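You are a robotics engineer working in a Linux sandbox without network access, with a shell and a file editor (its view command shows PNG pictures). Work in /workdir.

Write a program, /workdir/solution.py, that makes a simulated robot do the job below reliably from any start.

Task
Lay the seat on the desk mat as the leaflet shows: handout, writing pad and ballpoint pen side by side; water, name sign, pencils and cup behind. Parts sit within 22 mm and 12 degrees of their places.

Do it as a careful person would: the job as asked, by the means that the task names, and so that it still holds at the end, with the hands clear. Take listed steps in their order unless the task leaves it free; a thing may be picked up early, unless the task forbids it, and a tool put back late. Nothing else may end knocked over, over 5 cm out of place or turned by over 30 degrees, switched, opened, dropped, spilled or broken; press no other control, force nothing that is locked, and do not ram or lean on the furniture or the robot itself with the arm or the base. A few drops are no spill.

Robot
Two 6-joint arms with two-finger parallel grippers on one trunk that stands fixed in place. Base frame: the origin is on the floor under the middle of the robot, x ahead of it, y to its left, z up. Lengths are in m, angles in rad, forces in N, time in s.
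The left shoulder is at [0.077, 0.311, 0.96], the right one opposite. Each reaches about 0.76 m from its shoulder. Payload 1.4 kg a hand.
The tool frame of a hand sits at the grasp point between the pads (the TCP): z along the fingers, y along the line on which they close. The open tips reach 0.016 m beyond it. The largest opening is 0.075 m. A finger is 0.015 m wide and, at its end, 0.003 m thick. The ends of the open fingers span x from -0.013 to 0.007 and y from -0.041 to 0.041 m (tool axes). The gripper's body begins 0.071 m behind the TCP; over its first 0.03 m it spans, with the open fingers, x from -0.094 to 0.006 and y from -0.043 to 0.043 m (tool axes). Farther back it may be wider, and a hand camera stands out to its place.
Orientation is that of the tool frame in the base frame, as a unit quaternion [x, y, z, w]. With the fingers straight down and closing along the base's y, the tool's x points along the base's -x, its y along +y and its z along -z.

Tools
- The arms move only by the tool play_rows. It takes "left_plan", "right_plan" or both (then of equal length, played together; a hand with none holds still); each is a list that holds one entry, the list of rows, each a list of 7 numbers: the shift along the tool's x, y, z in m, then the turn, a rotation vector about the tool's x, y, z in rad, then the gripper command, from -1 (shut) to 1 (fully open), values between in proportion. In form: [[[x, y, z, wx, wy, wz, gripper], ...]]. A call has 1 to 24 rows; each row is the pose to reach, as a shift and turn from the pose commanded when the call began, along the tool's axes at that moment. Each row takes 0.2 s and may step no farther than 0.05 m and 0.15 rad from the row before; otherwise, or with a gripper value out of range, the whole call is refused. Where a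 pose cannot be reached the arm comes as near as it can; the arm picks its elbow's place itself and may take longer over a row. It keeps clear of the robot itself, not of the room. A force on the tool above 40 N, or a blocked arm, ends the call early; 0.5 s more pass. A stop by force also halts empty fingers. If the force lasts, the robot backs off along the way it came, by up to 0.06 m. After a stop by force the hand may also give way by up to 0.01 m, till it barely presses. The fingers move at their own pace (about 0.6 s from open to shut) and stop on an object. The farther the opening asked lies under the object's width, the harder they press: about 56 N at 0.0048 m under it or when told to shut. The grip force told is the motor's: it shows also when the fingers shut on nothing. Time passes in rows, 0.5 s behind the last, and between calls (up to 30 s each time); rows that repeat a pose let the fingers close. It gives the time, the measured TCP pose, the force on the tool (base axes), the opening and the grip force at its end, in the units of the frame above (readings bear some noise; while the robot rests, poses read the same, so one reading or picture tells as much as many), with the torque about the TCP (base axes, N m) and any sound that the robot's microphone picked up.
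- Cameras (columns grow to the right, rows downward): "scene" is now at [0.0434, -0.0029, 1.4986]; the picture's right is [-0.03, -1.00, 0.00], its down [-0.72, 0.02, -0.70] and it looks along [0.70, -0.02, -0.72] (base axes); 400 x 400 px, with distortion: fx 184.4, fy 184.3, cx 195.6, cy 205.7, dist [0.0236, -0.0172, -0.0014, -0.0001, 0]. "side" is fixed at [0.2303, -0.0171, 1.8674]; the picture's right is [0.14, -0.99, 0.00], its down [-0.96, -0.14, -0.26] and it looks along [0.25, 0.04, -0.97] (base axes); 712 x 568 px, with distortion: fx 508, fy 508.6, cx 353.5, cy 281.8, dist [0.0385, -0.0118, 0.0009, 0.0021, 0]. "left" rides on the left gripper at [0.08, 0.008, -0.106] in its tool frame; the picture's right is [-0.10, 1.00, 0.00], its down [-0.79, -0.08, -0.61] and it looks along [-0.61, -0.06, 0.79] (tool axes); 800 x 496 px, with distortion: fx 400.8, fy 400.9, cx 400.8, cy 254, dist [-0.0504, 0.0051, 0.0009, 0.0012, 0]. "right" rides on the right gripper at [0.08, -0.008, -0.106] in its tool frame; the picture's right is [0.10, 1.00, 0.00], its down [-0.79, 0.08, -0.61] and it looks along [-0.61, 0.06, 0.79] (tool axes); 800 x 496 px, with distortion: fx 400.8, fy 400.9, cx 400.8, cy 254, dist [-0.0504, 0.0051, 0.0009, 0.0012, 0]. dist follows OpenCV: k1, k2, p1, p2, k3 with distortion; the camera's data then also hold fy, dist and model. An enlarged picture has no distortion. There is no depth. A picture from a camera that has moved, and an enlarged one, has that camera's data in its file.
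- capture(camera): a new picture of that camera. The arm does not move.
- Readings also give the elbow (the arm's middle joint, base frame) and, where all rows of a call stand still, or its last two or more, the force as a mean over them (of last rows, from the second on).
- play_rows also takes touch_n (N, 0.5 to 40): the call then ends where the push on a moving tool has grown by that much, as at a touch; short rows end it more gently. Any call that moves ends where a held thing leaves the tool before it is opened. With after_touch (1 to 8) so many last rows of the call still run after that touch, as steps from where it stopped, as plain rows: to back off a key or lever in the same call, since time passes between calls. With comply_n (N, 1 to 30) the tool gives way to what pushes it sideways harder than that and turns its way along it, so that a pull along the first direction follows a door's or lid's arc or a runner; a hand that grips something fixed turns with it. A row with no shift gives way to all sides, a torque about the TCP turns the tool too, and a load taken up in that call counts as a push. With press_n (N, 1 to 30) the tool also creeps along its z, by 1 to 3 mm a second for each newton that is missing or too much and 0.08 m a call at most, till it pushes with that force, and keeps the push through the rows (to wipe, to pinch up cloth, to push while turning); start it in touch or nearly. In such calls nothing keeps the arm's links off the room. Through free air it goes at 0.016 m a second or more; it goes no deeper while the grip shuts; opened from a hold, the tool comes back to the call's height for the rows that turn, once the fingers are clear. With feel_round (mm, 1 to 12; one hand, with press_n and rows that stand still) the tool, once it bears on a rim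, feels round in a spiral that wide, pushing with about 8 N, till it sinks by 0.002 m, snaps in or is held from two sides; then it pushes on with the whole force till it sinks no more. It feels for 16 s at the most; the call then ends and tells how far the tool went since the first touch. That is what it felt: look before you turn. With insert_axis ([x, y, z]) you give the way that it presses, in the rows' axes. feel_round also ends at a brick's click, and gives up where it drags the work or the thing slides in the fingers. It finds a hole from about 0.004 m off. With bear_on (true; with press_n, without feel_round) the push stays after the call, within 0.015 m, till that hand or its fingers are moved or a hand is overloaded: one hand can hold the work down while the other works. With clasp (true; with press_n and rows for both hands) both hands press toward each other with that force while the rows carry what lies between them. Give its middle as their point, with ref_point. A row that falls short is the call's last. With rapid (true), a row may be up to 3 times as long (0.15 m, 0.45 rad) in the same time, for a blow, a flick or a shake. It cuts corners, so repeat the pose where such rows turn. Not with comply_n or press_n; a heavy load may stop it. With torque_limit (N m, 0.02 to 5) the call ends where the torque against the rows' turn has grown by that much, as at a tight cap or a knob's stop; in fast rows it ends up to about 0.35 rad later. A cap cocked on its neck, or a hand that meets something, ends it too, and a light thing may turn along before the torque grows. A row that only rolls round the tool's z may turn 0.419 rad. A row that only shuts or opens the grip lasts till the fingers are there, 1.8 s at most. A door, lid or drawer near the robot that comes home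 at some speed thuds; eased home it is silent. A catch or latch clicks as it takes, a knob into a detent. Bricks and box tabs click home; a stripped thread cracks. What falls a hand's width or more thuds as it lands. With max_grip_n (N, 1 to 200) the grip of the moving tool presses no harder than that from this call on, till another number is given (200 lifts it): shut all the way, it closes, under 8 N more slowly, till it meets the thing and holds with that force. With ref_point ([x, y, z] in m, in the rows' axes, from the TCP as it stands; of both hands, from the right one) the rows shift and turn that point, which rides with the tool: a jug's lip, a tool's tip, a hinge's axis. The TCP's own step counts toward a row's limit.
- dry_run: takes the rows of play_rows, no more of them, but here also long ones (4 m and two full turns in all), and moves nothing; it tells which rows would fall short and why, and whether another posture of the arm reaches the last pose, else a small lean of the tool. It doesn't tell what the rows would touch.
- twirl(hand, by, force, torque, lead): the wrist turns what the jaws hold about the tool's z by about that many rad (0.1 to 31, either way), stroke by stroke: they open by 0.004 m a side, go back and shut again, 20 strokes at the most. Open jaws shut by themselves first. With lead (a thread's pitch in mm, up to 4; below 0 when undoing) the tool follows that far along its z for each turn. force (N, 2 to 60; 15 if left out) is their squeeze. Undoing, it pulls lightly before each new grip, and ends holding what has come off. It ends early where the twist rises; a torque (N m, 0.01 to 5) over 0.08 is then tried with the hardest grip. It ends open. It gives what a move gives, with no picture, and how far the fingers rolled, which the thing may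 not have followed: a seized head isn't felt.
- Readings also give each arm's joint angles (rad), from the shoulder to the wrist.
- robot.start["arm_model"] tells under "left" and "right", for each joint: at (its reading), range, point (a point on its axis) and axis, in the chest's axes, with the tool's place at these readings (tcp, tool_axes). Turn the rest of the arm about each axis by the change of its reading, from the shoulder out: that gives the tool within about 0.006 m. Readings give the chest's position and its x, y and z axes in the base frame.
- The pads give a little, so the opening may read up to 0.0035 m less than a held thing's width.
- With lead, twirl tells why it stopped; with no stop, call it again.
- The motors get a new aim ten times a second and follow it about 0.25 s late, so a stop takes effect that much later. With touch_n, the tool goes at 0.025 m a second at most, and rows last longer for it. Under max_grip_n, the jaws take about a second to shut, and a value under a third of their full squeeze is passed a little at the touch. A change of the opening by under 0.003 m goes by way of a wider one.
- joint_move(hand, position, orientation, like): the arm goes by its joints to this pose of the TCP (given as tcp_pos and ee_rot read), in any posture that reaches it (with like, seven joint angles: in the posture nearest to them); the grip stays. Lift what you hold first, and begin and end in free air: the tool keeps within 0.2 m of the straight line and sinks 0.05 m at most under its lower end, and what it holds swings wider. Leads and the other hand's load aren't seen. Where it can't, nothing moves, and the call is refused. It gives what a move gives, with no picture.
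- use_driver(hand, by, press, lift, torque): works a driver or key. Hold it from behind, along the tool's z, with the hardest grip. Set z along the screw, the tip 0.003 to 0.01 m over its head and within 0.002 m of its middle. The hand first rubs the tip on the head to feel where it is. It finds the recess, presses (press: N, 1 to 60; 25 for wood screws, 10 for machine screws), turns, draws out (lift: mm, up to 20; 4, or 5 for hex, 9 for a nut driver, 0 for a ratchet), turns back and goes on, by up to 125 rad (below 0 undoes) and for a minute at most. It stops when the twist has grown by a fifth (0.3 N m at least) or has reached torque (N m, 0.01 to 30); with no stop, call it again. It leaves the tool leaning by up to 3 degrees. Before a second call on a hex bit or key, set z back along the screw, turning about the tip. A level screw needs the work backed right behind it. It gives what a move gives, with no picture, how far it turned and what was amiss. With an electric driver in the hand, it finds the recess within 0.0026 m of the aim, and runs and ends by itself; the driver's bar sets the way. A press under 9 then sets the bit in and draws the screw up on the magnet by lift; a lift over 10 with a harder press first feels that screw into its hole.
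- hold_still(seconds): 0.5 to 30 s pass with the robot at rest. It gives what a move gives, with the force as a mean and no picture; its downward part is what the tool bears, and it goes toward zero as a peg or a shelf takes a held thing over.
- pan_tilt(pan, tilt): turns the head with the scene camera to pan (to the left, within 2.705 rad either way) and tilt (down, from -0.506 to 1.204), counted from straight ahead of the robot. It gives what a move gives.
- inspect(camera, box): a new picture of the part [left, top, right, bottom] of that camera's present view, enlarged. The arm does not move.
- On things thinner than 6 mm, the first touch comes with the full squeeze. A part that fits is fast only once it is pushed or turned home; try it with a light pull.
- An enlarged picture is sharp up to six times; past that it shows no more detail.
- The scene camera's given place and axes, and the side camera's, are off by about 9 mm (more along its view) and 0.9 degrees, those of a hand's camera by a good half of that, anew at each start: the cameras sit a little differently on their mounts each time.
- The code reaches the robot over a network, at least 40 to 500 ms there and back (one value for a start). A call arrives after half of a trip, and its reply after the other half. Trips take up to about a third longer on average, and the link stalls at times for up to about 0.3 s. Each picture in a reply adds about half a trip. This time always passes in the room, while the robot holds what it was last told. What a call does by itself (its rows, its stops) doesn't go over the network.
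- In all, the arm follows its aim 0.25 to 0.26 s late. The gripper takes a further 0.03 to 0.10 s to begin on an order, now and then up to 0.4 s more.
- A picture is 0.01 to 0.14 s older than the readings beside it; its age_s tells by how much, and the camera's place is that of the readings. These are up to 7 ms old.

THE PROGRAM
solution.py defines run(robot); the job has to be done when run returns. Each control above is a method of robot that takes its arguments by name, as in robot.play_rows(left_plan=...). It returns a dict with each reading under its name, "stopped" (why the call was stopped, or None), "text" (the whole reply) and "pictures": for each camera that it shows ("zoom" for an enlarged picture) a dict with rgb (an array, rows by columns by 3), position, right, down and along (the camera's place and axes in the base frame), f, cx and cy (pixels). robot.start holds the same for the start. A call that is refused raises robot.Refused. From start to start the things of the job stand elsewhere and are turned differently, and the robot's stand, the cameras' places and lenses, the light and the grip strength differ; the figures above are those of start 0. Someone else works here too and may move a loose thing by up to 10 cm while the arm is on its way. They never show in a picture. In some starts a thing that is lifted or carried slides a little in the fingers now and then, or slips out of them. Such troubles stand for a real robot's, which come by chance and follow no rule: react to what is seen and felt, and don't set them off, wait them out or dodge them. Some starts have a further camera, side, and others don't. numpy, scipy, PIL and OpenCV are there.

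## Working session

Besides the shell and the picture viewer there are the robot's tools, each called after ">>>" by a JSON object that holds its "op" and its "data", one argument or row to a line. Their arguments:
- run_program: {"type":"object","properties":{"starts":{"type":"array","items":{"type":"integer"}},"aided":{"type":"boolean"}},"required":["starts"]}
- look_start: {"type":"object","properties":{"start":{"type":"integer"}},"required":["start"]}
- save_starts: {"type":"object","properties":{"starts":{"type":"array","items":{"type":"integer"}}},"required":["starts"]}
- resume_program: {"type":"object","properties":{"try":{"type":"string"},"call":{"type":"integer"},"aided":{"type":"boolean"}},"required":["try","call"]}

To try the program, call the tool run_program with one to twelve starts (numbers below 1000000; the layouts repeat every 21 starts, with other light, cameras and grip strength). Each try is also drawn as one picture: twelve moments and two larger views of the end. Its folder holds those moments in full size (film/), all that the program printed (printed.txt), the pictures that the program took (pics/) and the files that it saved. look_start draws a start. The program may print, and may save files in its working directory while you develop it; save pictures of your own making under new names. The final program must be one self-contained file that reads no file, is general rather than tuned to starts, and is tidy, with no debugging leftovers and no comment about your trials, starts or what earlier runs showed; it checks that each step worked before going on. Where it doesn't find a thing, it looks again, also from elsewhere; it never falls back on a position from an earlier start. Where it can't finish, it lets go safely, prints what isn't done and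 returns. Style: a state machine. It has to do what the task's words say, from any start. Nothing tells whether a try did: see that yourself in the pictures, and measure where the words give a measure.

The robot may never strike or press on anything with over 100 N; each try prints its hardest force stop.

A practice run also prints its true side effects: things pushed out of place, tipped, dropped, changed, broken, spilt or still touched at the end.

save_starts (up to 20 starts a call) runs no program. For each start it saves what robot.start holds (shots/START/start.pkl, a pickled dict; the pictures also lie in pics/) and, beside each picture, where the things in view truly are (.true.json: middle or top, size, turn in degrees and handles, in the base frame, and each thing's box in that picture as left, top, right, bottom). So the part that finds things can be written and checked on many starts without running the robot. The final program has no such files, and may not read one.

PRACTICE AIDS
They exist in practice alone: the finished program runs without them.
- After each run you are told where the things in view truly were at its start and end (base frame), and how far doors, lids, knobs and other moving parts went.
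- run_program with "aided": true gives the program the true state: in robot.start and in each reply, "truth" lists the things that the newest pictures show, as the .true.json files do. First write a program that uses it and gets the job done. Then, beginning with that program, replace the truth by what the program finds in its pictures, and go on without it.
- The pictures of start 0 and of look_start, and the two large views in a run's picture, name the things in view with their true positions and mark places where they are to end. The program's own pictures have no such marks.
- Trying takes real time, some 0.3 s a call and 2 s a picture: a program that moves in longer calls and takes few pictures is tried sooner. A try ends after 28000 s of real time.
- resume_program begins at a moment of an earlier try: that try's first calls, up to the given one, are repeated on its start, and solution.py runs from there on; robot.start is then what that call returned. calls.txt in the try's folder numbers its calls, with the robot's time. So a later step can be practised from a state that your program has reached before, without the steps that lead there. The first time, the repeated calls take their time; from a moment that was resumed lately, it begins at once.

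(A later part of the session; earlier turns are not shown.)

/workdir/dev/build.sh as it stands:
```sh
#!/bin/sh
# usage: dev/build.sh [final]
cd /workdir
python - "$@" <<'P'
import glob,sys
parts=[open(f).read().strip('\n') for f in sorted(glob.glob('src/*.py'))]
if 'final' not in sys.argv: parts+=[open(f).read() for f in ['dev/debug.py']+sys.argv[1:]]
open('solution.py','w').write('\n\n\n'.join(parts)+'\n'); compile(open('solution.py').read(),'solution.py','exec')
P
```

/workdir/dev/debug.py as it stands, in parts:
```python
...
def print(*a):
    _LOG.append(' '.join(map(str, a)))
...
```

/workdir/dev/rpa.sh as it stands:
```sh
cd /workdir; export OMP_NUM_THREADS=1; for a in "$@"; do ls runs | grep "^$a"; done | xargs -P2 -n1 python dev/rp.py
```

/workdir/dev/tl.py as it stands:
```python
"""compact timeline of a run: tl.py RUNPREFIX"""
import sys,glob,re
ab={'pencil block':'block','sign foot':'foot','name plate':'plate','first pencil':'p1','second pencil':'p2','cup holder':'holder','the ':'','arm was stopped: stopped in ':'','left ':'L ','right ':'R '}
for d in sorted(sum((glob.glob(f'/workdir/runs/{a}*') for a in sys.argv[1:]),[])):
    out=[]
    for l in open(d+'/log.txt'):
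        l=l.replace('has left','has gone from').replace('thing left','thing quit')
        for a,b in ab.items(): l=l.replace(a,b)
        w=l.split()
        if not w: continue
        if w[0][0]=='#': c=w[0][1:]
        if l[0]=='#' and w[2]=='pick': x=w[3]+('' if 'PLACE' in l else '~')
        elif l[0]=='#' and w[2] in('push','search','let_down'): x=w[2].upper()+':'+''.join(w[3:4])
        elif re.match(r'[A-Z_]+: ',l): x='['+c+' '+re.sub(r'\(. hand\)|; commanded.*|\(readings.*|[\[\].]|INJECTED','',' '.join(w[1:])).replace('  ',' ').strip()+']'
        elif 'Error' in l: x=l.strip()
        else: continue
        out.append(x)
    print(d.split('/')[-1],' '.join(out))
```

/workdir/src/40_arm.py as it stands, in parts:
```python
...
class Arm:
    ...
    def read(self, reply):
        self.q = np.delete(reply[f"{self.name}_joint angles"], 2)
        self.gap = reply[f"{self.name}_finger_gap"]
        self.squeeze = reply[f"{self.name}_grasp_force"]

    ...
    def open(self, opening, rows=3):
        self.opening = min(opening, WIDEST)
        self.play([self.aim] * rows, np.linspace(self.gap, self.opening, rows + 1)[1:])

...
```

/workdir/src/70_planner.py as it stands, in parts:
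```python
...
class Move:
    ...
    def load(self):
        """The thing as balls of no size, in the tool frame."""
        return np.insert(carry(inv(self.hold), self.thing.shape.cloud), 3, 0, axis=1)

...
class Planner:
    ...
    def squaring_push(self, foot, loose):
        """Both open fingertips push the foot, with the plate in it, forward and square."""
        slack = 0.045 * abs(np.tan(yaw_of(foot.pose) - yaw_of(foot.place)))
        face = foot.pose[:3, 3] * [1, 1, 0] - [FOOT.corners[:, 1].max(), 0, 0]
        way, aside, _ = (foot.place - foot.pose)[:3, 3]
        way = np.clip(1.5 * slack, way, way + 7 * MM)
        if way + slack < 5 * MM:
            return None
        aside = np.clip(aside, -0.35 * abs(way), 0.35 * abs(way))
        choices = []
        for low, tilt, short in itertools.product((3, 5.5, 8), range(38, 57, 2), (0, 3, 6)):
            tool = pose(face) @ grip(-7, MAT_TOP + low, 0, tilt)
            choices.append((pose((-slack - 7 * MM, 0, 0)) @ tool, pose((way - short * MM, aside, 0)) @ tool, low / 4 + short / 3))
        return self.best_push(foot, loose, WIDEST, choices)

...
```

View /workdir/pics/a.png

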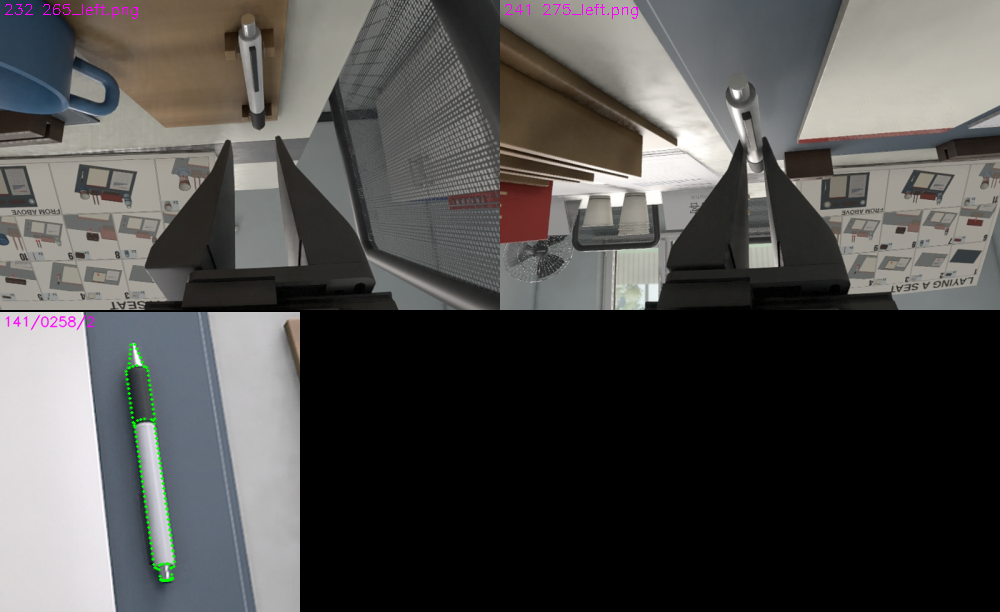

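```bash
cd /workdir && cat > dev/g7.py <<'E'
import glob,re,pickle,numpy as np
np.set_printoptions(suppress=True,precision=1)
for d in sorted(glob.glob('runs/01[5689]*')):
    L=open(d+'/log.txt').read().split('\n'); R=pickle.load(open(d+'/record.pkl','rb'))
    for i,l in enumerate(L):
        if ' pick pen ' in l:
            h=l.split()[4]; sd=[x for x in L[i:i+9] if 'set_down' in x]; ch=[x for x in L[i:i+10] if 'choose' in x]
            if not sd or not ch: continue
            c=int(sd[0].split()[0][1:]); P=np.array([R[k][2][h+'_tcp_pos'] for k in (c,c+1,c+2)])*1e3
            print(d[5:8],d[14:],h[0],l.split()[5],l.split()[6][0],ch[0].split('off')[1][:16].replace('.',''),np.diff(P,axis=0).ravel(),R[c+1][2][h+'_contact_force'][2])
E
python dev/g7.py | awk '{$1=$1};1'
```

```text
015 63 l h4t35>h-0t35 P [2 2 0] Fals [-0.5 -1.1 -7.5 0.6 -0.5 -0.2] 1.7
015 64 l h2t35>h-0t35 P [-0 -1 0] F [-0.1 -0.8 -8.5 0. -0.1 0.6] 3.6
015 65 l h6t25>h-60t25 A [ 2 -0 -0] F [ 0.9 -0.6 -10.8 0. -0.3 1.1] 4.7
015 65 r h-60t5>h-0t5 P [5 0 0] Fals [ 0. 0.1 -8.5 0.6 1.8 0. ] 2.7
015 66 l h-4t15>h-15t15 A [-2 1 0] F [ 1.5 0.7 -10. 0.3 -1.1 0.2] 0.3
015 66 r h-14t0>h-0t0 P [8 3 0] Fals [ 0.7 0.7 -7.9 0.4 0.9 -1.5] 2.7
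015 68 l h1t20>h-30t20 A [-0 -2 -0] F [ -0.3 -0.9 -11.8 0.2 0.4 -0.2] 1.2
015 68 r h-27t0>h-0t0 P [4 3 0] Fals [ 1.7 -0.8 -8. 0.4 2. 0.2] 3.6
015 71 l h0t5>h-0t5 P [1 2 0] Fals [ -0.5 0.2 -10.1 -0.6 2.7 -0.2] 1.9
015 73 l h2t40>h-0t40 P [-1 -2 0] F [ 0.4 0. -9.9 0.9 0.4 -1.1] 1.4
016 100 l h-2t50>h-0t50 P [-1 -0 0] F [ 1.1 0.3 -9. 1.8 -2.6 0.8] 2.6
016 101 l h3t45>h-0t45 P [ 1 -1 0] F [ 1.8 -0.2 -6.4 -0.3 0. 1.1] 4.0
016 102 l h1t40>h4t40 P [-0 2 0] F [-0.5 -0.5 -6.9 1.1 0.7 -1. ] 3.9
016 86 l h6t25>h-30t25 A [-0 -2 0] F [ -0.6 0.4 -10.6 0.7 0.7 0.2] 2.4
016 86 r h-28t10>h-0t10 P [6 4 0] Fals [ 1.3 0. -6.8 0.3 0.6 -0.9] 2.7
016 88 l h1t5>h-0t5 A [ 0 -2 -0] F [ -1.3 0. -10.5 0.9 -0.8 -0.3] 2.9
016 88 r h-0t0>h-0t0 P [1 2 0] Fals [ -1. -0.7 -10.5 -0.1 0.6 -0.1] 1.0
016 91 l h0t20>h-0t20 P [ 2 -0 0] F [-0.1 0. -8.8 0.4 3.4 -0.1] 4.8
016 95 l h0t20>h-0t20 P [ 4 -2 0] F [ 0.5 -0.5 -7.4 0.5 -0.2 2.1] 6.0
016 96 l h1t15>h-0t15 P [3 1 0] Fals [ 1.5 -0.9 -6. 0. 0.5 0.1] 4.9
016 97 l h9t30>h-15t30 A [1 0 3] Fals [ 0.2 -1.5 -7.3 0. 0.2 0.3] 4.8
016 97 r h-15t3>h-0t5 P [1 1 0] Fals [-0.4 -0.1 -9. 0.4 0.2 0.8] 6.8
016 98 l h0t45>h-0t45 P [ 1 -2 0] F [ 1.2 -0.8 -8.6 0.3 -0.3 0.7] 4.0
016 99 l h-1t40>h-0t40 P [-2 1 0] F [-0.8 0. -8.6 0.3 3.2 0.8] 4.9
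018 121 l h-2t50>h-0t50 P [ 3 -2 0] F [ 1.2 0.1 -5.4 2.1 -0.3 0.4] 5.8
018 122 l h3t45>h-0t45 P [-1 -2 0] F [ 1.2 0.2 -8. 0.2 -0.4 1.1] 4.6
018 123 l h1t40>h4t40 P [ 0 -1 0] F [ 0.1 -0.8 -8.2 0.1 1.9 -1.2] 3.6
018 124 l h8t50>h-0t50 P [-3 -3 0] F [ 1.2 0.8 -8.2 -0.4 -0.8 1.1] 4.4
018 126 l h4t35>h-0t35 P [0 1 0] Fals [ 0.2 -0.7 -10.9 0.2 0. 0. ] 1.5
018 127 l h2t35>h-0t35 P [-3 -1 0] F [-1. -0.5 -9.8 0.6 0. 0.3] 2.3
018 128 l h6t25>h-15t25 A [-4 -3 -0] F [ 0. -0.2 -10.1 0.7 -0.4 -0.2] 0.9
018 128 r h-13t10>h-0t10 P [3 1 0] Fals [ 0.6 0. -8.4 0.3 1.1 -0.1] 2.9
018 129 l h-4t15>h-15t15 A [-1 -0 -0] F [-1.5 0.3 -8.2 0.1 1.9 -0.2] 4.5
018 129 r h-15t0>h-0t0 P [5 2 0] Fals [ 0.4 1.1 -8.8 0.4 1.7 0.1] 3.4
018 130 l h1t5>h30t5 A [ 3 -0 -0] F [-0.2 -0.2 -9.7 1.5 -1.6 0.2] 2.7
018 130 r h30t0>h-0t0 P [2 2 0] Fals [-0.4 -0.3 -8.6 0.3 2.5 0.5] 8.4
018 131 l h1t20>h15t20 A [-6 -3 -0] F [ 0.1 -0.2 -9.6 -1. 1.5 -0.5] 0.7
018 131 r h15t5>h-0t5 P [5 2 0] Fals [ 0.8 0. -9.5 0.4 -0.1 1.2] 5.3
018 132 l h0t45>h-0t45 P [-2 -0 0] F [ 0.6 0.2 -9.2 0. -0.5 0.4] 3.8
018 133 l h0t20>h-0t20 P [0 1 0] Fals [-0.7 -0.4 -6.3 -0.3 2.8 0. ] 5.8
019 124 l h8t50>h-0t50 P [ 3 -2 0] F [-0.1 0.9 -8.6 -0.3 -0.6 1.4] 2.9
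019 132 l h0t40>h-0t40 P [-0 -2 0] F [ 2. 0.6 -6.9 0.8 -0.8 1.6] 4.5
019 134 l h1t5>h-0t5 P [5 5 0] Fals [ 0.5 -1.8 -3.2 -0.3 3.7 -0.3] 8.5
019 135 l h-1t35>h-15t35 A [ 1 -2 -0] F [ 0.6 -0.2 -10. 0.8 -1.1 0.7] 3.2
019 135 r h-17t15>h-0t15 P [3 1 0] Fals [ 0.2 0.7 -9.3 -0.1 0. -0.4] 4.0
019 136 l h2t40>h-0t40 P [-1 -0 0] F [ 0.3 0.6 -8.9 1. 0.8 0.3] 4.1
019 137 l h0t20>h-0t20 P [ 3 -2 0] F [-0.5 -0.2 -7.3 0. 0.2 1.1] 5.6
019 138 l h0t15>h-0t15 P [ 2 -2 0] F [-0.2 -0.9 -8.2 -0.4 2.1 -1. ] 4.3
019 139 l h9t50>h-0t50 P [ 1 -4 0] F [ 1.4 -1.8 -4.8 0.2 -1.1 1.4] 5.7
019 140 l h0t40>h-0t40 P [-2 0 0] F [ 0.5 -0.3 -7.3 -0.2 -0.6 1.4] 4.8
019 141 l h-0t40>h-0t40 P [-6 11 0] F [ 1.6 1. -8.2 0.8 2.6 0. ] 3.6
019 142 l h-2t50>h-0t50 P [-5 -1 0] F [ 0.3 -0.2 -7.3 2.2 -1.5 0.7] 3.6
019 143 l h3t45>h-0t45 P [-5 -3 0] F [ 0.2 -0.5 -8.6 1.5 0.6 0.4] 2.6
```

```bash
cd /workdir && grep -A7 "pick bottle" runs/019_start138/log.txt | cut -c1-160 | head -16; grep -A7 "pick handout" runs/019_start135/log.txt | cut -c1-160; sed -i 's/grip(-7, MAT_TOP + low, 0, tilt)/grip(-10, MAT_TOP + low, 0, tilt)/; s/pose((-slack - 7 \* MM, 0, 0)) @ tool/pose((-slack - 5 * MM, 0, 0)) @ tool/' src/70_planner.py; sh dev/build.sh; for n in handout pad bottle "sign foot" "pencil block" "cup holder"; do echo -n "$n: "; grep -h -A9 "pick $n .*PLACE" runs/01[89]*/log.txt | grep -o "choose.* off \[[^]]*\]" | sed 's/.*\[//; s/\]//; s/\.//g' | awk '{printf "%d,%d ", $1,$2}'; echo; done
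```

```text
#290 t387 pick bottle right h30t70>h45t70 PLACE [-128. -506.   -0.]>[115. 172.   3.]
  #293 <genexpr> BOTTLE 80/92/30 3 5 0 0 0 0
  #293 <genexpr> BOTTLE 83/91/33 3 2 10 0 0 0
#298 t408 carry gap 28.7
  #302 fit_held BOTTLE 92/71/55 0 0 3 0 1 0
#302 t418 set_down 
#320 t432 choose  off [ -8. -10.  -0.] False
#320 t432 pick bottle left h-15t30>h-0t30 PLACE [107. 162.   3.]>[120. 177.   3.]
  #323 <genexpr> BOTTLE 92/92/77 2 2 0 0 0 0
  #323 <genexpr> BOTTLE 93/92/77 1 2 0 0 0 0
#328 t450 carry gap 29.6
  #331 fit_held BOTTLE 87/90/87 3 0 -2 0 0 0
#331 t452 set_down 
#348 t462 choose  off [-7. -2. -0.] False
#348 t462 pick pencil block left h-91t45>h-0t45 PLACE [ -72. -225.    5.]>[115. -75.   3.]
#119 t206 pick handout right h-6t10>h-0t65 PLACE [ -62. -259.   82.]>[-40. 119.  34.]
  #122 <genexpr> HANDOUT 97/92/45 -1 -3 0 0 0 0
  #122 <genexpr> HANDOUT 97/92/46 -2 3 6 0 0 0
#127 t230 carry gap 3.6
  #129 fit_held HANDOUT 50/83/96 4 0 12 0 -2 0
#129 t236 lay 
#146 t257 choose  off [ 7. 14. -0.] False
#146 t257 pick pad right h-6t20>h-0t67 PLACE [ -66. -305.   82.]>[-40. -50.  34.]
handout: 2,2 3,2 3,1 2,1 4,2 2,1 2,2 4,3 2,2 2,1 5,4 4,1 2,2 1,8 5,3 7,14 -32,-369 4,2 -5,-260 3,3 1,4 3,1 2,-1 1,3 4,2 
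pad: 3,2 4,2 5,2 5,2 5,4 4,1 4,3 5,2 2,1 5,1 5,1 3,2 3,2 6,3 3,1 6,1 5,2 4,2 4,3 3,2 3,5 2,0 2,0 5,4 
bottle: -6,-6 1,-3 0,-6 -6,-8 -5,0 -10,0 -3,-5 -2,-3 -5,-4 -2,-4 -141,-773 -140,-776 -140,-776 -140,-778 -140,-778 -139,-781 -139,-781 -138,-783 -2,-2 -6,-8 -9,-4 -7,-1 -7,-8 -1,-1 -6,0 -8,-10 -7,-2 -6,-12 -8,3 -9,-7 -7,0 -6,1 
sign foot: 3,2 3,1 1,4 3,2 1,4 1,3 4,-4 3,-2 5,1 2,2 3,-1 3,-1 -1,-1 2,2 2,3 1,2 8,1 3,0 0,0 0,-1 5,1 2,2 2,2 5,2 4,2 
pencil block: 1,-1 -2,3 0,3 2,-1 -1,2 -2,-1 -130,-29 -110,-24 0,2 -2,-2 0,1 -2,1 1,2 2,-2 2,0 -1,4 1,-1 0,1 -5,1 -2,4 1,-2 1,-3 -1,3 -1,3 -2,4 -2,1 
cup holder: 2,2 3,1 2,2 3,3 -5,3 3,0 0,1 -155,-350 2,2 1,1 1,4 1,2 0,-1 3,2 2,4 2,1 3,2 0,0 2,3 0,2 1,2 2,2 1,1 1,4 1,1 
```

>>> {"op": "run_program", "data": {
  "starts": [144,145,147,148,149,150,151,152,153,154,155,156]
}}

```text
start 144: the program ran to its end; ended at 880 s after 600 calls; force stops 0; side effects: none; picture: runs/020_start144/film.png
truly, at the start (base frame, m): handout booklet middle [0.461, -0.259, 0.832], turned 89.0 degrees; blank writing pad middle [0.455, -0.303, 0.832], turned 91.0 degrees; ballpoint pen middle [0.602, 0.387, 0.77], turned 90.0 degrees; sign foot middle [0.611, 0.181, 0.764], turned -159.0 degrees; name plate middle [0.449, -0.348, 0.798], turned -8.0 degrees; sealed water bottle middle [0.594, -0.093, 0.82], turned -121.0 degrees; pencil block middle [0.541, -0.164, 0.77], turned -169.0 degrees; pencil middle [0.35, -0.395, 0.831], turned -98.0 degrees; pencil middle [0.386, -0.4, 0.831], turned -98.0 degrees; cup holder middle [0.492, 0.157, 0.771], turned 78.0 degrees; guest cup middle [0.398, 0.344, 0.793], turned -90.0 degrees; serving board middle [0.523, 0.345, 0.758], turned -90.0 degrees; paper sorter middle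 [0.451, -0.338, 0.771], turned -98.0 degrees
truly, at the end (base frame, m): handout booklet middle [0.466, 0.139, 0.755], turned -90.0 degrees; blank writing pad middle [0.468, -0.033, 0.756], turned -90.0 degrees; ballpoint pen middle [0.468, -0.14, 0.76], turned 94.0 degrees; sign foot middle [0.617, 0.081, 0.764], turned 93.0 degrees; name plate middle [0.614, 0.088, 0.801], turned 93.0 degrees; sealed water bottle middle [0.619, 0.195, 0.82], turned -106.0 degrees; pencil block middle [0.621, -0.047, 0.77], turned 91.0 degrees; pencil middle [0.62, -0.034, 0.832], turned 0.0 degrees; pencil middle [0.62, -0.061, 0.832], turned -59.0 degrees; cup holder middle [0.625, -0.137, 0.771], turned -90.0 degrees; guest cup middle [0.624, -0.122, 0.795], turned -121.0 degrees
truly, parts that move: head chair seat turns from 0 (shut) to 90 (open) degrees: 0 at the start, 0 to 0 on the way, 0 at the end
0 setbacks; The seat is laid.

start 145: the program ran to its end; ended at 816 s after 550 calls; force stops 0; side effects: none; picture: runs/020_start145/film.png
truly, at the start (base frame, m): handout booklet middle [0.398, -0.285, 0.832], turned 96.0 degrees; blank writing pad middle [0.398, -0.33, 0.832], turned 99.0 degrees; ballpoint pen middle [0.522, 0.351, 0.77], turned 98.0 degrees; sign foot middle [0.371, 0.086, 0.764], turned -19.0 degrees; name plate middle [0.398, -0.375, 0.798], turned 0.0 degrees; sealed water bottle middle [0.47, -0.517, 0.817], turned -163.0 degrees; pencil block middle [0.613, -0.214, 0.77], turned 156.0 degrees; pencil middle [0.306, -0.435, 0.831], turned -90.0 degrees; pencil middle [0.342, -0.435, 0.831], turned -90.0 degrees; cup holder middle [0.514, 0.18, 0.771], turned 97.0 degrees; guest cup middle [0.364, 0.301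, 0.793], turned -17.0 degrees; desk mat middle [0.455, -0.025, 0.751], turned -90.0 degrees; paper sorter middle [0.398, -0.365, 0.771], turned -90.0 degrees; serving board middle [0.449, 0.299, 0.758], turned -82.0 degrees
truly, at the end (base frame, m): handout booklet middle [0.417, 0.088, 0.755], turned -90.0 degrees; blank writing pad middle [0.417, -0.086, 0.756], turned -90.0 degrees; ballpoint pen middle [0.418, -0.202, 0.76], turned 90.0 degrees; sign foot middle [0.573, 0.033, 0.764], turned -92.0 degrees; name plate middle [0.573, 0.032, 0.801], turned 88.0 degrees; sealed water bottle middle [0.568, 0.143, 0.82], turned -117.0 degrees; pencil block middle [0.577, -0.096, 0.77], turned -90.0 degrees; pencil middle [0.577, -0.109, 0.832], turned -105.0 degrees; pencil middle [0.577, -0.082, 0.832], turned -29.0 degrees; cup holder middle [0.569, -0.191, 0.771], turned -90.0 degrees; guest cup middle [0.571, -0.178, 0.795], turned -33.0 degrees; paper sorter middle [0.398, -0.365, 0.771], turned -90.0 degrees
truly, parts that move: head chair seat turns from 0 (shut) to 90 (open) degrees: 0 at the start, 0 to 0 on the way, 0 at the end
0 setbacks; The seat is laid.

start 147: the program ran to its end; ended at 1081 s after 594 calls; force stops 0; side effects: none; picture: runs/020_start147/film.png
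truly, at the start (base frame, m): handout booklet middle [0.514, -0.186, 0.832], turned 94.0 degrees; blank writing pad middle [0.512, -0.231, 0.832], turned 97.0 degrees; ballpoint pen middle [0.642, 0.435, 0.77], turned 93.0 degrees; sign foot middle [0.564, 0.235, 0.764], turned 90.0 degrees; name plate middle [0.511, -0.276, 0.798], turned -2.0 degrees; sealed water bottle middle [0.511, -0.446, 0.817], turned 98.0 degrees; pencil block middle [0.5, -0.063, 0.77], turned -33.0 degrees; pencil middle [0.416, -0.333, 0.831], turned -92.0 degrees; pencil middle [0.452, -0.334, 0.831], turned -92.0 degrees; cup holder middle [0.477, 0.127, 0.771], turned 113.0 degrees; guest cup middle [0.389, 0.383, 0.792], turned -102.0 degrees; desk mat middle [0.555, 0.075, 0.751], turned -90.0 degrees; paper sorter middle [0.511, -0.266, 0.771], turned -92.0 degrees; serving board middle [0.565, 0.389, 0.758], turned -87.0 degrees
truly, at the end (base frame, m): handout booklet middle [0.518, 0.191, 0.755], turned -89.0 degrees; blank writing pad middle [0.518, 0.014, 0.756], turned -90.0 degrees; ballpoint pen middle [0.515, -0.098, 0.76], turned 90.0 degrees; sign foot middle [0.677, 0.132, 0.764], turned 90.0 degrees; name plate middle [0.674, 0.136, 0.801], turned 90.0 degrees; sealed water bottle middle [0.666, 0.252, 0.82], turned 158.0 degrees; pencil block middle [0.674, 0.003, 0.77], turned -89.0 degrees; pencil middle [0.677, -0.007, 0.832], turned -15.0 degrees; pencil middle [0.674, 0.016, 0.832], turned -44.0 degrees; cup holder middle [0.663, -0.091, 0.771], turned -88.0 degrees; guest cup middle [0.662, -0.079, 0.795], turned 161.0 degrees
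truly, parts that move: head chair seat turns from 0 (shut) to 90 (open) degrees: 0 at the start, 0 to 0 on the way, 0 at the end
0 setbacks; The seat is laid.

start 148: the program ran to its end; ended at 974 s after 578 calls; force stops 0; side effects: none; picture: runs/020_start148/film.png
truly, at the start (base frame, m): handout booklet middle [0.386, -0.246, 0.832], turned 102.0 degrees; blank writing pad middle [0.39, -0.291, 0.832], turned 104.0 degrees; ballpoint pen middle [0.553, 0.38, 0.77], turned 92.0 degrees; sign foot middle [0.51, 0.249, 0.763], turned -177.0 degrees; name plate middle [0.395, -0.336, 0.798], turned 6.0 degrees; sealed water bottle middle [0.564, -0.115, 0.82], turned -5.0 degrees; pencil block middle [0.457, -0.119, 0.77], turned -91.0 degrees; pencil middle [0.309, -0.405, 0.831], turned -84.0 degrees; pencil middle [0.345, -0.401, 0.831], turned -84.0 degrees; cup holder middle [0.502, 0.164, 0.771], turned -86.0 degrees; guest cup middle [0.298, 0.354, 0.792], turned 169.0 degrees; paper sorter middle [0.394, -0.326, 0.771], turned -84.0 degrees; serving board middle [0.475, 0.337, 0.758], turned -88.0 degrees; desk mat middle [0.455, 0.025, 0.751], turned -90.0 degrees; chart handout middle [0.685, -0.336, 0.75], its own corners [[0.531, -0.239, 0.75], [0.542, -0.449, 0.75], [0.839, -0.433, 0.75], [0.828, -0.223, 0.75]], 100% lying open; chart handout middle [0.688, -0.343, 0.751], its own corners [[0.542, -0.234, 0.751], [0.537, -0.444, 0.751], [0.834, -0.452, 0.751], [0.839, -0.242, 0.751]], 100% lying open
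truly, at the end (base frame, m): handout booklet middle [0.418, 0.138, 0.755], turned -90.0 degrees; blank writing pad middle [0.417, -0.035, 0.756], turned -90.0 degrees; ballpoint pen middle [0.416, -0.152, 0.76], turned 90.0 degrees; sign foot middle [0.575, 0.08, 0.764], turned 89.0 degrees; name plate middle [0.572, 0.079, 0.801], turned 89.0 degrees; sealed water bottle middle [0.566, 0.202, 0.82], turned 26.0 degrees; pencil block middle [0.575, -0.043, 0.77], turned 92.0 degrees; pencil middle [0.574, -0.03, 0.832], turned -91.0 degrees; pencil middle [0.576, -0.057, 0.832], turned 63.0 degrees; cup holder middle [0.576, -0.135, 0.771], turned -91.0 degrees; guest cup middle [0.576, -0.12, 0.795], turned 93.0 degrees; paper sorter middle [0.394, -0.325, 0.771], turned -84.0 degrees
truly, parts that move: head chair seat turns from 0 (shut) to 90 (open) degrees: 0 at the start, 0 to 0 on the way, 0 at the end
0 setbacks; The seat is laid.

start 149: the program ran to its end; ended at 758 s after 544 calls; force stops 0; side effects: none; picture: runs/020_start149/film.png
truly, at the start (base frame, m): handout booklet middle [0.501, -0.286, 0.832], turned 90.0 degrees; blank writing pad middle [0.496, -0.331, 0.832], turned 93.0 degrees; ballpoint pen middle [0.636, 0.334, 0.77], turned 96.0 degrees; sign foot middle [0.52, 0.037, 0.764], turned 95.0 degrees; name plate middle [0.492, -0.376, 0.798], turned -6.0 degrees; sealed water bottle middle [0.703, -0.262, 0.818], turned -118.0 degrees; pencil block middle [0.384, -0.164, 0.769], turned 107.0 degrees; pencil middle [0.394, -0.425, 0.831], turned -96.0 degrees; pencil middle [0.429, -0.429, 0.831], turned -96.0 degrees; cup holder middle [0.618, 0.014, 0.771], turned 114.0 degrees; guest cup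 middle [0.416, 0.293, 0.793], turned 130.0 degrees; paper sorter middle [0.493, -0.366, 0.771], turned -96.0 degrees; serving board middle [0.561, 0.285, 0.758], turned -84.0 degrees
truly, at the end (base frame, m): handout booklet middle [0.519, 0.089, 0.755], turned -90.0 degrees; blank writing pad middle [0.519, -0.086, 0.756], turned -90.0 degrees; ballpoint pen middle [0.518, -0.198, 0.76], turned 90.0 degrees; sign foot middle [0.676, 0.033, 0.764], turned 90.0 degrees; name plate middle [0.673, 0.04, 0.801], turned 90.0 degrees; sealed water bottle middle [0.674, 0.149, 0.82], turned -73.0 degrees; pencil block middle [0.669, -0.094, 0.77], turned 90.0 degrees; pencil middle [0.672, -0.105, 0.832], turned -29.0 degrees; pencil middle [0.665, -0.08, 0.832], turned -119.0 degrees; cup holder middle [0.667, -0.19, 0.771], turned -88.0 degrees; guest cup middle [0.665, -0.176, 0.795], turned 87.0 degrees
truly, parts that move: head chair seat turns from 0 (shut) to 90 (open) degrees: 0 at the start, 0 to 0 on the way, 0 at the end
0 setbacks; The seat is laid.

start 150: the program ran to its end; ended at 806 s after 558 calls; force stops 0; side effects: none; picture: runs/020_start150/film.png
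truly, at the start (base frame, m): handout booklet middle [0.462, -0.238, 0.832], turned 98.0 degrees; blank writing pad middle [0.463, -0.283, 0.832], turned 100.0 degrees; ballpoint pen middle [0.582, 0.38, 0.77], turned 86.0 degrees; sign foot middle [0.486, 0.034, 0.764], turned -77.0 degrees; name plate middle [0.464, -0.328, 0.798], turned 1.0 degrees; sealed water bottle middle [0.663, -0.143, 0.82], turned -173.0 degrees; pencil block middle [0.346, -0.146, 0.77], turned -157.0 degrees; pencil middle [0.373, -0.39, 0.831], turned -89.0 degrees; pencil middle [0.409, -0.389, 0.831], turned -89.0 degrees; cup holder middle [0.671, 0.054, 0.771], turned -127.0 degrees; guest cup middle [0.389, 0.38, 0.793], turned -166.0 degrees; desk mat middle [0.505, 0.025, 0.751], turned -90.0 degrees; paper sorter middle [0.464, -0.318, 0.771], turned -89.0 degrees; serving board middle [0.5, 0.345, 0.758], turned -94.0 degrees
truly, at the end (base frame, m): handout booklet middle [0.466, 0.139, 0.755], turned -90.0 degrees; blank writing pad middle [0.468, -0.029, 0.756], turned -90.0 degrees; ballpoint pen middle [0.466, -0.146, 0.76], turned 90.0 degrees; sign foot middle [0.624, 0.08, 0.764], turned -90.0 degrees; name plate middle [0.624, 0.085, 0.801], turned 90.0 degrees; sealed water bottle middle [0.617, 0.202, 0.82], turned -158.0 degrees; pencil block middle [0.61, -0.048, 0.77], turned 94.0 degrees; pencil middle [0.609, -0.035, 0.832], turned -41.0 degrees; pencil middle [0.611, -0.062, 0.832], turned 19.0 degrees; cup holder middle [0.623, -0.137, 0.771], turned -90.0 degrees; guest cup middle [0.546, 0.144, 0.785], turned -45.0 degrees
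truly, parts that move: head chair seat turns from 0 (shut) to 90 (open) degrees: 0 at the start, 0 to 0 on the way, 0 at the end
1 setbacks; Not done: cup.

start 151: the program ran to its end; ended at 842 s after 517 calls; force stops 0; side effects: none; picture: runs/020_start151/film.png
truly, at the start (base frame, m): handout booklet middle [0.34, -0.328, 0.832], turned 87.0 degrees; blank writing pad middle [0.337, -0.375, 0.832], turned 96.0 degrees; ballpoint pen middle [0.491, 0.269, 0.77], turned 91.0 degrees; sign foot middle [0.457, 0.325, 0.761], turned -11.0 degrees; name plate middle [0.335, -0.42, 0.798], turned -3.0 degrees; sealed water bottle middle [0.506, -0.324, 0.818], turned -15.0 degrees; pencil block middle [0.341, -0.579, 0.767], turned 25.0 degrees; pencil middle [0.24, -0.475, 0.831], turned -93.0 degrees; pencil middle [0.276, -0.477, 0.831], turned -93.0 degrees; cup holder middle [0.55, -0.009, 0.771], turned 97.0 degrees; guest cup middle [0.328, 0.233, 0.793], turned 171.0 degrees; paper sorter middle [0.336, -0.41, 0.771], turned -93.0 degrees; serving board middle [0.412, 0.227, 0.758], turned -89.0 degrees; desk mat middle [0.405, -0.075, 0.751], turned -90.0 degrees; chart handout middle [0.635, -0.436, 0.75], its own corners [[0.481, -0.339, 0.75], [0.492, -0.549, 0.75], [0.789, -0.533, 0.75], [0.778, -0.323, 0.75]], 100% lying open; chart handout middle [0.638, -0.443, 0.751], its own corners [[0.492, -0.334, 0.751], [0.487, -0.544, 0.751], [0.784, -0.552, 0.751], [0.789, -0.342, 0.751]], 100% lying open
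truly, at the end (base frame, m): handout booklet middle [0.366, 0.039, 0.755], turned -90.0 degrees; blank writing pad middle [0.365, -0.135, 0.756], turned -90.0 degrees; ballpoint pen middle [0.366, -0.247, 0.76], turned 90.0 degrees; sign foot middle [0.526, -0.019, 0.764], turned -90.0 degrees; name plate middle [0.525, -0.02, 0.801], turned 90.0 degrees; sealed water bottle middle [0.519, 0.098, 0.82], turned 30.0 degrees; pencil block middle [0.525, -0.143, 0.77], turned -90.0 degrees; pencil middle [0.525, -0.158, 0.832], turned -89.0 degrees; pencil middle [0.524, -0.13, 0.832], turned -105.0 degrees; cup holder middle [0.523, -0.238, 0.771], turned -90.0 degrees; guest cup middle [0.525, -0.223, 0.795], turned 170.0 degrees; paper sorter middle [0.336, -0.41, 0.771], turned -93.0 degrees
truly, parts that move: head chair seat turns from 0 (shut) to 90 (open) degrees: 0 at the start, 0 to 0 on the way, 0 at the end
0 setbacks; The seat is laid.

start 152: the program ran to its end; ended at 1044 s after 631 calls; force stops 0; side effects: none; picture: runs/020_start152/film.png
truly, at the start (base frame, m): handout booklet middle [0.434, -0.262, 0.832], turned 99.0 degrees; blank writing pad middle [0.436, -0.307, 0.832], turned 101.0 degrees; ballpoint pen middle [0.59, 0.388, 0.77], turned 91.0 degrees; sign foot middle [0.478, -0.001, 0.764], turned -74.0 degrees; name plate middle [0.437, -0.352, 0.798], turned 2.0 degrees; sealed water bottle middle [0.58, -0.331, 0.818], turned 103.0 degrees; pencil block middle [0.528, -0.158, 0.77], turned 82.0 degrees; pencil middle [0.348, -0.415, 0.831], turned -88.0 degrees; pencil middle [0.384, -0.414, 0.831], turned -88.0 degrees; cup holder middle [0.642, 0.201, 0.771], turned -28.0 degrees; guest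 cup middle [0.42, 0.332, 0.793], turned -146.0 degrees; paper sorter middle [0.437, -0.342, 0.771], turned -88.0 degrees; serving board middle [0.511, 0.347, 0.758], turned -89.0 degrees
truly, at the end (base frame, m): handout booklet middle [0.464, 0.138, 0.755], turned -90.0 degrees; blank writing pad middle [0.465, -0.037, 0.756], turned -91.0 degrees; ballpoint pen middle [0.451, -0.148, 0.76], turned 90.0 degrees; sign foot middle [0.624, 0.083, 0.764], turned -90.0 degrees; name plate middle [0.624, 0.084, 0.801], turned 90.0 degrees; sealed water bottle middle [0.621, 0.196, 0.82], turned 119.0 degrees; pencil block middle [0.618, -0.049, 0.77], turned 91.0 degrees; pencil middle [0.619, -0.063, 0.832], turned 44.0 degrees; pencil middle [0.618, -0.035, 0.832], turned 29.0 degrees; cup holder middle [0.626, -0.136, 0.771], turned -90.0 degrees; guest cup middle [0.625, -0.123, 0.795], turned -161.0 degrees; paper sorter middle [0.437, -0.342, 0.771], turned -88.0 degrees
truly, parts that move: head chair seat turns from 0 (shut) to 90 (open) degrees: 0 at the start, 0 to 0 on the way, 0 at the end
1 setbacks; The seat is laid.

start 153: the program ran to its end; ended at 1081 s after 645 calls; force stops 0; side effects: none; picture: runs/020_start153/film.png
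truly, at the start (base frame, m): handout booklet middle [0.441, -0.262, 0.832], turned 103.0 degrees; blank writing pad middle [0.446, -0.307, 0.832], turned 105.0 degrees; ballpoint pen middle [0.566, 0.367, 0.77], turned 90.0 degrees; sign foot middle [0.424, 0.035, 0.764], turned 99.0 degrees; name plate middle [0.451, -0.352, 0.798], turned 6.0 degrees; sealed water bottle middle [0.416, -0.164, 0.82], turned 92.0 degrees; pencil block middle [0.598, -0.089, 0.77], turned -37.0 degrees; pencil middle [0.366, -0.422, 0.831], turned -84.0 degrees; pencil middle [0.402, -0.418, 0.831], turned -84.0 degrees; cup holder middle [0.532, 0.046, 0.771], turned 30.0 degrees; guest cup middle [0.384, 0.328, 0.793], turned -105.0 degrees; desk mat middle [0.505, 0.025, 0.751], turned -90.0 degrees; paper sorter middle [0.45, -0.342, 0.771], turned -84.0 degrees; serving board middle [0.486, 0.326, 0.758], turned -90.0 degrees
truly, at the end (base frame, m): handout booklet middle [0.469, 0.138, 0.755], turned -90.0 degrees; blank writing pad middle [0.468, -0.037, 0.756], turned -90.0 degrees; ballpoint pen middle [0.459, -0.149, 0.76], turned 90.0 degrees; sign foot middle [0.629, 0.082, 0.764], turned 90.0 degrees; name plate middle [0.626, 0.088, 0.801], turned 90.0 degrees; sealed water bottle middle [0.624, 0.198, 0.82], turned 78.0 degrees; pencil block middle [0.62, -0.046, 0.77], turned -92.0 degrees; pencil middle [0.621, -0.033, 0.832], turned -29.0 degrees; pencil middle [0.624, -0.057, 0.832], turned 15.0 degrees; cup holder middle [0.614, -0.141, 0.771], turned -88.0 degrees; guest cup middle [0.614, -0.126, 0.795], turned -146.0 degrees
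truly, parts that move: head chair seat turns from 0 (shut) to 90 (open) degrees: 0 at the start, 0 to 0 on the way, 0 at the end
0 setbacks; The seat is laid.

start 154: the program ran to its end; ended at 868 s after 548 calls; force stops 0; side effects: none; picture: runs/020_start154/film.png
truly, at the start (base frame, m): handout booklet middle [0.387, -0.186, 0.832], turned 99.0 degrees; blank writing pad middle [0.386, -0.231, 0.832], turned 98.0 degrees; ballpoint pen middle [0.534, 0.421, 0.77], turned 90.0 degrees; sign foot middle [0.57, 0.327, 0.766], turned 81.0 degrees; name plate middle [0.385, -0.276, 0.798], turned -1.0 degrees; sealed water bottle middle [0.548, -0.461, 0.776], turned -151.0 degrees; pencil block middle [0.652, -0.146, 0.767], turned 158.0 degrees; pencil middle [0.292, -0.335, 0.831], turned -91.0 degrees; pencil middle [0.328, -0.335, 0.831], turned -91.0 degrees; cup holder middle [0.487, 0.15, 0.771], turned 126.0 degrees; guest cup middle [0.313, 0.398, 0.793], turned -86.0 degrees; paper sorter middle [0.385, -0.266, 0.771], turned -91.0 degrees; serving board middle [0.455, 0.38, 0.758], turned -90.0 degrees
truly, at the end (base frame, m): handout booklet middle [0.417, 0.189, 0.755], turned -90.0 degrees; blank writing pad middle [0.418, 0.015, 0.756], turned -90.0 degrees; ballpoint pen middle [0.416, -0.1, 0.76], turned 90.0 degrees; sign foot middle [0.575, 0.131, 0.764], turned -90.0 degrees; name plate middle [0.575, 0.133, 0.801], turned 90.0 degrees; sealed water bottle middle [0.575, 0.255, 0.82], turned 131.0 degrees; pencil block middle [0.575, 0.003, 0.77], turned -91.0 degrees; pencil middle [0.575, -0.011, 0.832], turned -44.0 degrees; pencil middle [0.576, 0.017, 0.832], turned -31.0 degrees; cup holder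 middle [0.572, -0.088, 0.771], turned -90.0 degrees; guest cup middle [0.572, -0.076, 0.795], turned -43.0 degrees; serving board middle [0.455, 0.38, 0.758], turned -90.0 degrees; paper sorter middle [0.386, -0.265, 0.771], turned -91.0 degrees
truly, parts that move: head chair seat turns from 0 (shut) to 90 (open) degrees: 0 at the start, 0 to 0 on the way, 0 at the end
0 setbacks; The seat is laid.

start 155: the program ran to its end; ended at 870 s after 613 calls; force stops 0; side effects: none; picture: runs/020_start155/film.png
truly, at the start (base frame, m): handout booklet middle [0.397, -0.132, 0.832], turned 151.0 degrees; blank writing pad middle [0.398, -0.177, 0.832], turned 105.0 degrees; ballpoint pen middle [0.522, 0.484, 0.77], turned 90.0 degrees; sign foot middle [0.536, 0.122, 0.764], turned 55.0 degrees; name plate middle [0.4, -0.222, 0.798], turned 2.0 degrees; sealed water bottle middle [0.37, -0.489, 0.817], turned 64.0 degrees; pencil block middle [0.383, -0.339, 0.771], turned 86.0 degrees; pencil middle [0.31, -0.285, 0.831], turned -88.0 degrees; pencil middle [0.346, -0.284, 0.831], turned -88.0 degrees; cup holder middle [0.428, 0.256, 0.771], turned 20.0 degrees; guest cup middle [0.308, 0.462, 0.793], turned -43.0 degrees; serving board middle [0.442, 0.443, 0.758], turned -90.0 degrees; paper sorter middle [0.4, -0.212, 0.771], turned -88.0 degrees; desk mat middle [0.455, 0.125, 0.751], turned -90.0 degrees
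truly, at the end (base frame, m): handout booklet middle [0.417, 0.237, 0.755], turned -90.0 degrees; blank writing pad middle [0.417, 0.066, 0.756], turned -90.0 degrees; ballpoint pen middle [0.416, -0.044, 0.76], turned 90.0 degrees; sign foot middle [0.574, 0.179, 0.764], turned -89.0 degrees; name plate middle [0.574, 0.18, 0.801], turned 91.0 degrees; sealed water bottle middle [0.571, 0.3, 0.82], turned 155.0 degrees; pencil block middle [0.578, 0.053, 0.77], turned -92.0 degrees; pencil middle [0.578, 0.067, 0.832], turned -29.0 degrees; pencil middle [0.577, 0.039, 0.832], turned -29.0 degrees; cup holder middle [0.575, -0.038, 0.771], turned -93.0 degrees; guest cup middle [0.578, -0.025, 0.795], turned -119.0 degrees; serving board middle [0.442, 0.443, 0.758], turned -90.0 degrees
truly, parts that move: head chair seat turns from 0 (shut) to 90 (open) degrees: 0 at the start, 0 to 0 on the way, 0 at the end
0 setbacks; The seat is laid.

start 156: the program ran to its end; ended at 943 s after 613 calls; force stops 0; side effects: none; picture: runs/020_start156/film.png
truly, at the start (base frame, m): handout booklet middle [0.494, -0.332, 0.832], turned 91.0 degrees; blank writing pad middle [0.489, -0.376, 0.832], turned 93.0 degrees; ballpoint pen middle [0.654, 0.281, 0.77], turned 88.0 degrees; sign foot middle [0.726, 0.173, 0.766], turned 61.0 degrees; name plate middle [0.485, -0.421, 0.798], turned -6.0 degrees; sealed water bottle middle [0.619, -0.245, 0.82], turned -107.0 degrees; pencil block middle [0.449, -0.244, 0.77], turned 18.0 degrees; pencil middle [0.387, -0.472, 0.831], turned -96.0 degrees; pencil middle [0.423, -0.475, 0.831], turned -96.0 degrees; cup holder middle [0.541, 0.044, 0.771], turned -45.0 degrees; guest cup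 middle [0.449, 0.247, 0.793], turned -92.0 degrees; paper sorter middle [0.486, -0.411, 0.771], turned -96.0 degrees; serving board middle [0.574, 0.243, 0.758], turned -92.0 degrees
truly, at the end (base frame, m): handout booklet middle [0.518, 0.038, 0.755], turned -90.0 degrees; blank writing pad middle [0.519, -0.129, 0.756], turned -90.0 degrees; ballpoint pen middle [0.513, -0.246, 0.76], turned 90.0 degrees; sign foot middle [0.676, -0.018, 0.764], turned -90.0 degrees; name plate middle [0.676, -0.013, 0.801], turned 91.0 degrees; sealed water bottle middle [0.666, 0.093, 0.82], turned -74.0 degrees; pencil block middle [0.672, -0.147, 0.77], turned -89.0 degrees; pencil middle [0.67, -0.164, 0.832], turned 31.0 degrees; pencil middle [0.672, -0.132, 0.832], turned 14.0 degrees; cup holder middle [0.671, -0.24, 0.771], turned -90.0 degrees; guest cup middle [0.67, -0.225, 0.795], turned -124.0 degrees; paper sorter middle [0.486, -0.411, 0.771], turned -96.0 degrees
truly, parts that move: head chair seat turns from 0 (shut) to 90 (open) degrees: 0 at the start, 0 to 0 on the way, 0 at the end
0 setbacks; The seat is laid.
```

```bash
cd /workdir; python dev/tl.py 020 | cut -c1-330; tail -22 runs/020_start150/log.txt | cut -c1-200; sh dev/rpa.sh 020_start150 >/dev/null; ls /tmp/fits/020_start150 | tail -8; cat dev/w1.py dev/s2.py dev/slip.py dev/cfg.py
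```

```text
020_start144 foot~ bottle~ holder~ handout pad pen foot plate~ plate bottle block p1 p2 holder cup
020_start145 foot~ holder~ handout pad cup~ pen foot plate bottle block p1 p2 holder cup
020_start147 foot~ block~ holder~ handout pad pen foot plate~ plate PUSH:foot bottle~ bottle block p1 p2 holder cup
020_start148 block~ holder~ handout pad pen foot plate PUSH:foot bottle block p1 p2 holder cup
020_start149 foot~ holder~ handout pad pen~ pen foot plate~ plate PUSH:foot bottle block p1 p2 holder cup
020_start150 foot~ handout pad pen~ pen foot holder~ plate~ plate PUSH:foot bottle block p1 p2 holder cup [523 L row 16 : held thing quit tool]
020_start151 handout pad pen~ pen holder~ foot plate bottle block p1 p2 holder cup
020_start152 foot~ handout pad block~ cup~ [204 cup is no longer where it was] cup~ pen foot plate~ plate cup~ PUSH:foot holder~ bottle block p1 p2 holder cup
020_start153 foot~ block~ holder~ handout bottle~ pad cup~ pen foot plate~ plate PUSH:foot bottle block p1 p2 holder cup
020_start154 holder~ handout pad pen foot plate~ plate bottle~ bottle block p1 p2 holder cup
020_start155 foot~ holder~ handout pad pen foot plate~ plate bottle~ bottle block~ block p1 p2 holder cup
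020_start156 holder~ handout pad pen~ block~ pen PUSH:foot foot plate~ plate PUSH:foot bottle block p1 p2 holder~ holder cup
  #474 <genexpr> BLOCK 0/0/0 0 0 0 0 0 0
  #474 <genexpr> BLOCK 93/83/64 2 0 0 0 0 0
  #474 <genexpr> BLOCK 93/83/64 2 0 0 0 0 0
  #474 <genexpr> BLOCK 95/60/60 -2 -1 0 0 0 0
  #474 <genexpr> BLOCK 93/58/56 -1 -3 5 0 0 0
  #474 stands_in_berth PENCIL 91/41/40 0 -1 0 0 0 0
#488 t714 choose  off [ 2. -0. -0.] True
#488 t714 pick cup holder right h11t40>h60t40 PLACE [  5. -31.   9.]>[ 117. -150.    3.]
  #491 <genexpr> HOLDER 82/82/73 -3 0 0 0 0 0
  #491 <genexpr> HOLDER 97/82/80 -2 0 -3 0 0 0
#496 t732 carry gap 66.9
  #499 fit_held HOLDER 96/88/99 4 0 -2 0 0 0
#499 t737 set_down 
#514 t748 choose  off [0. 1. 0.] False
#514 t748 pick cup left h-45t70>h-12t70 PLACE [-116.  355.    5.]>[ 117. -149.    6.]
  #517 <genexpr> CUP 100/88/80 -2 7 -1 0 0 0
  #517 <genexpr> CUP 100/89/80 -2 8 -2 0 0 0
#523 t769 carry gap 61.6
CARRY: the left arm was stopped: stopped in row 16 (left hand): the held thing left the tool; the commanded pose is now the measured one
#524 t774 recover 
#539 t782 choose  off [-75. 268.  -8.] False
Not done: cup.
0491_107_<genexpr>_HOLDER.pkl
0499_108_fit_held_HOLDER.pkl
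0514_109_survey.pkl
0517_110_<genexpr>_CUP.pkl
0517_111_<genexpr>_CUP.pkl
0539_112_survey.pkl
0549_113_survey.pkl
0559_114_survey.pkl
"""w1.py RUN/call ... : whole survey view at or after that call, with the believed middles"""
from lib import *
ims=[]; Wd=int(os.environ.get('W',750))
for a in sys.argv[1:]:
    run,c=a.split('/'); f=[f for f in sorted(glob.glob(f'/tmp/fits/*{run}/*survey.pkl')) if int(os.path.basename(f)[:4])>=int(c)][0]
    r=next(fits('*'+run,os.path.basename(f)[:-4])); v=r.views[0]; U=v.project(grid(*WORK_AREA.T)); lo=np.maximum(U.min(0),0).astype(int); hi=np.minimum(U.max(0),v.size).astype(int)
    im=whole(v,v.size[0])[lo[1]:hi[1],lo[0]:hi[0]]; ims.append(label(cv2.resize(im,(Wd,Wd*4//10),interpolation=cv2.INTER_AREA),run+' '+r.name))
sheet(ims,n=min(len(ims),1500//Wd))
"""s2.py RUN/call/partindex ... : redo that survey with the current src and show the part"""
from lib import *
ims=[]; S=int(os.environ.get('S',300))
for a in sys.argv[1:]:
  run,pat,k=a.split('/')
  for r in fits('*'+run,pat+'*survey'):
    W,arms,P=world_of(r); un=W.survey(r.views[0]); h=W.parts[int(k)]; q=W.find(h,r.views[0])
    print(a,h.name,(to_twist(h.pose)*[1e3,1e3,1e3,57,57,57]).round(),bool(h.berth),'q%.2f'%q,[t.name for t in un])
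    ims.append(label(show(r.views[0],[(h.shape,h.pose,W.solids(h))],S,int(os.environ.get('PAD',25))),a))
sheet(ims,n=min(len(ims),1500//S))

# ---- development only: let things slip on purpose
_rng = np.random.default_rng()
_SLIP = {}
_play = Arm.play
def _p(self, path, openings=None, **options):
    J = _R[1]; who = [f.name for f in _tb.extract_stack(limit=6)]
    mine = [m for m in J.held if m.arm is self]
    if not _SLIP:
        r = np.random.default_rng(int(abs(sum(_R[0].start['left_joint angles']) * 1e5 + _R[0].start['pictures']['scene']['cx'] * 100)))
        for p in J.world.parts: _SLIP[p.name] = r.uniform(0.15, 1) if r.random() < _P.get(p.name.split()[-1], 0) else -1
    if len(J.held) == 1 and mine and 'follow' in who and ('carry' in who or 'pick' in who):
        n = mine[0].thing.name; u = _SLIP[n]
        if u > 0 and (u < 0.3 or 'carry' in who):
            k = int(len(path) * (u / 0.3 if u < 0.3 else (u - 0.3) / 0.7)); _SLIP[n] = -1
            path = np.array(path)[:k + 4]; keep = self.opening
            path = np.vstack([path] + [path[-1]] * (k + 4 - len(path)))
            _play(self, path, np.where(np.arange(len(path)) < max(k - 1, 0), keep, self.gap + (0.02 if mine[0].thing.is_sheet else 0.012)))
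            T = self.tool_at(path[k]) @ inv(mine[0].hold)
            _play(self, [self.aim] * 3)
            raise Setback(f'INJECTED {n} at {(carry(T, mine[0].thing.shape.middle) * 1e3).round()} t{np.degrees(np.arccos(min(1, T[2, 2]))):.0f}')
    _play(self, path, openings, **options)
Arm.play = _p
_P=dict(handout=.6,pad=.6,pen=.5,foot=.6,plate=.5,bottle=.6,block=.7,pencil=.4,holder=.7,cup=.8)
```

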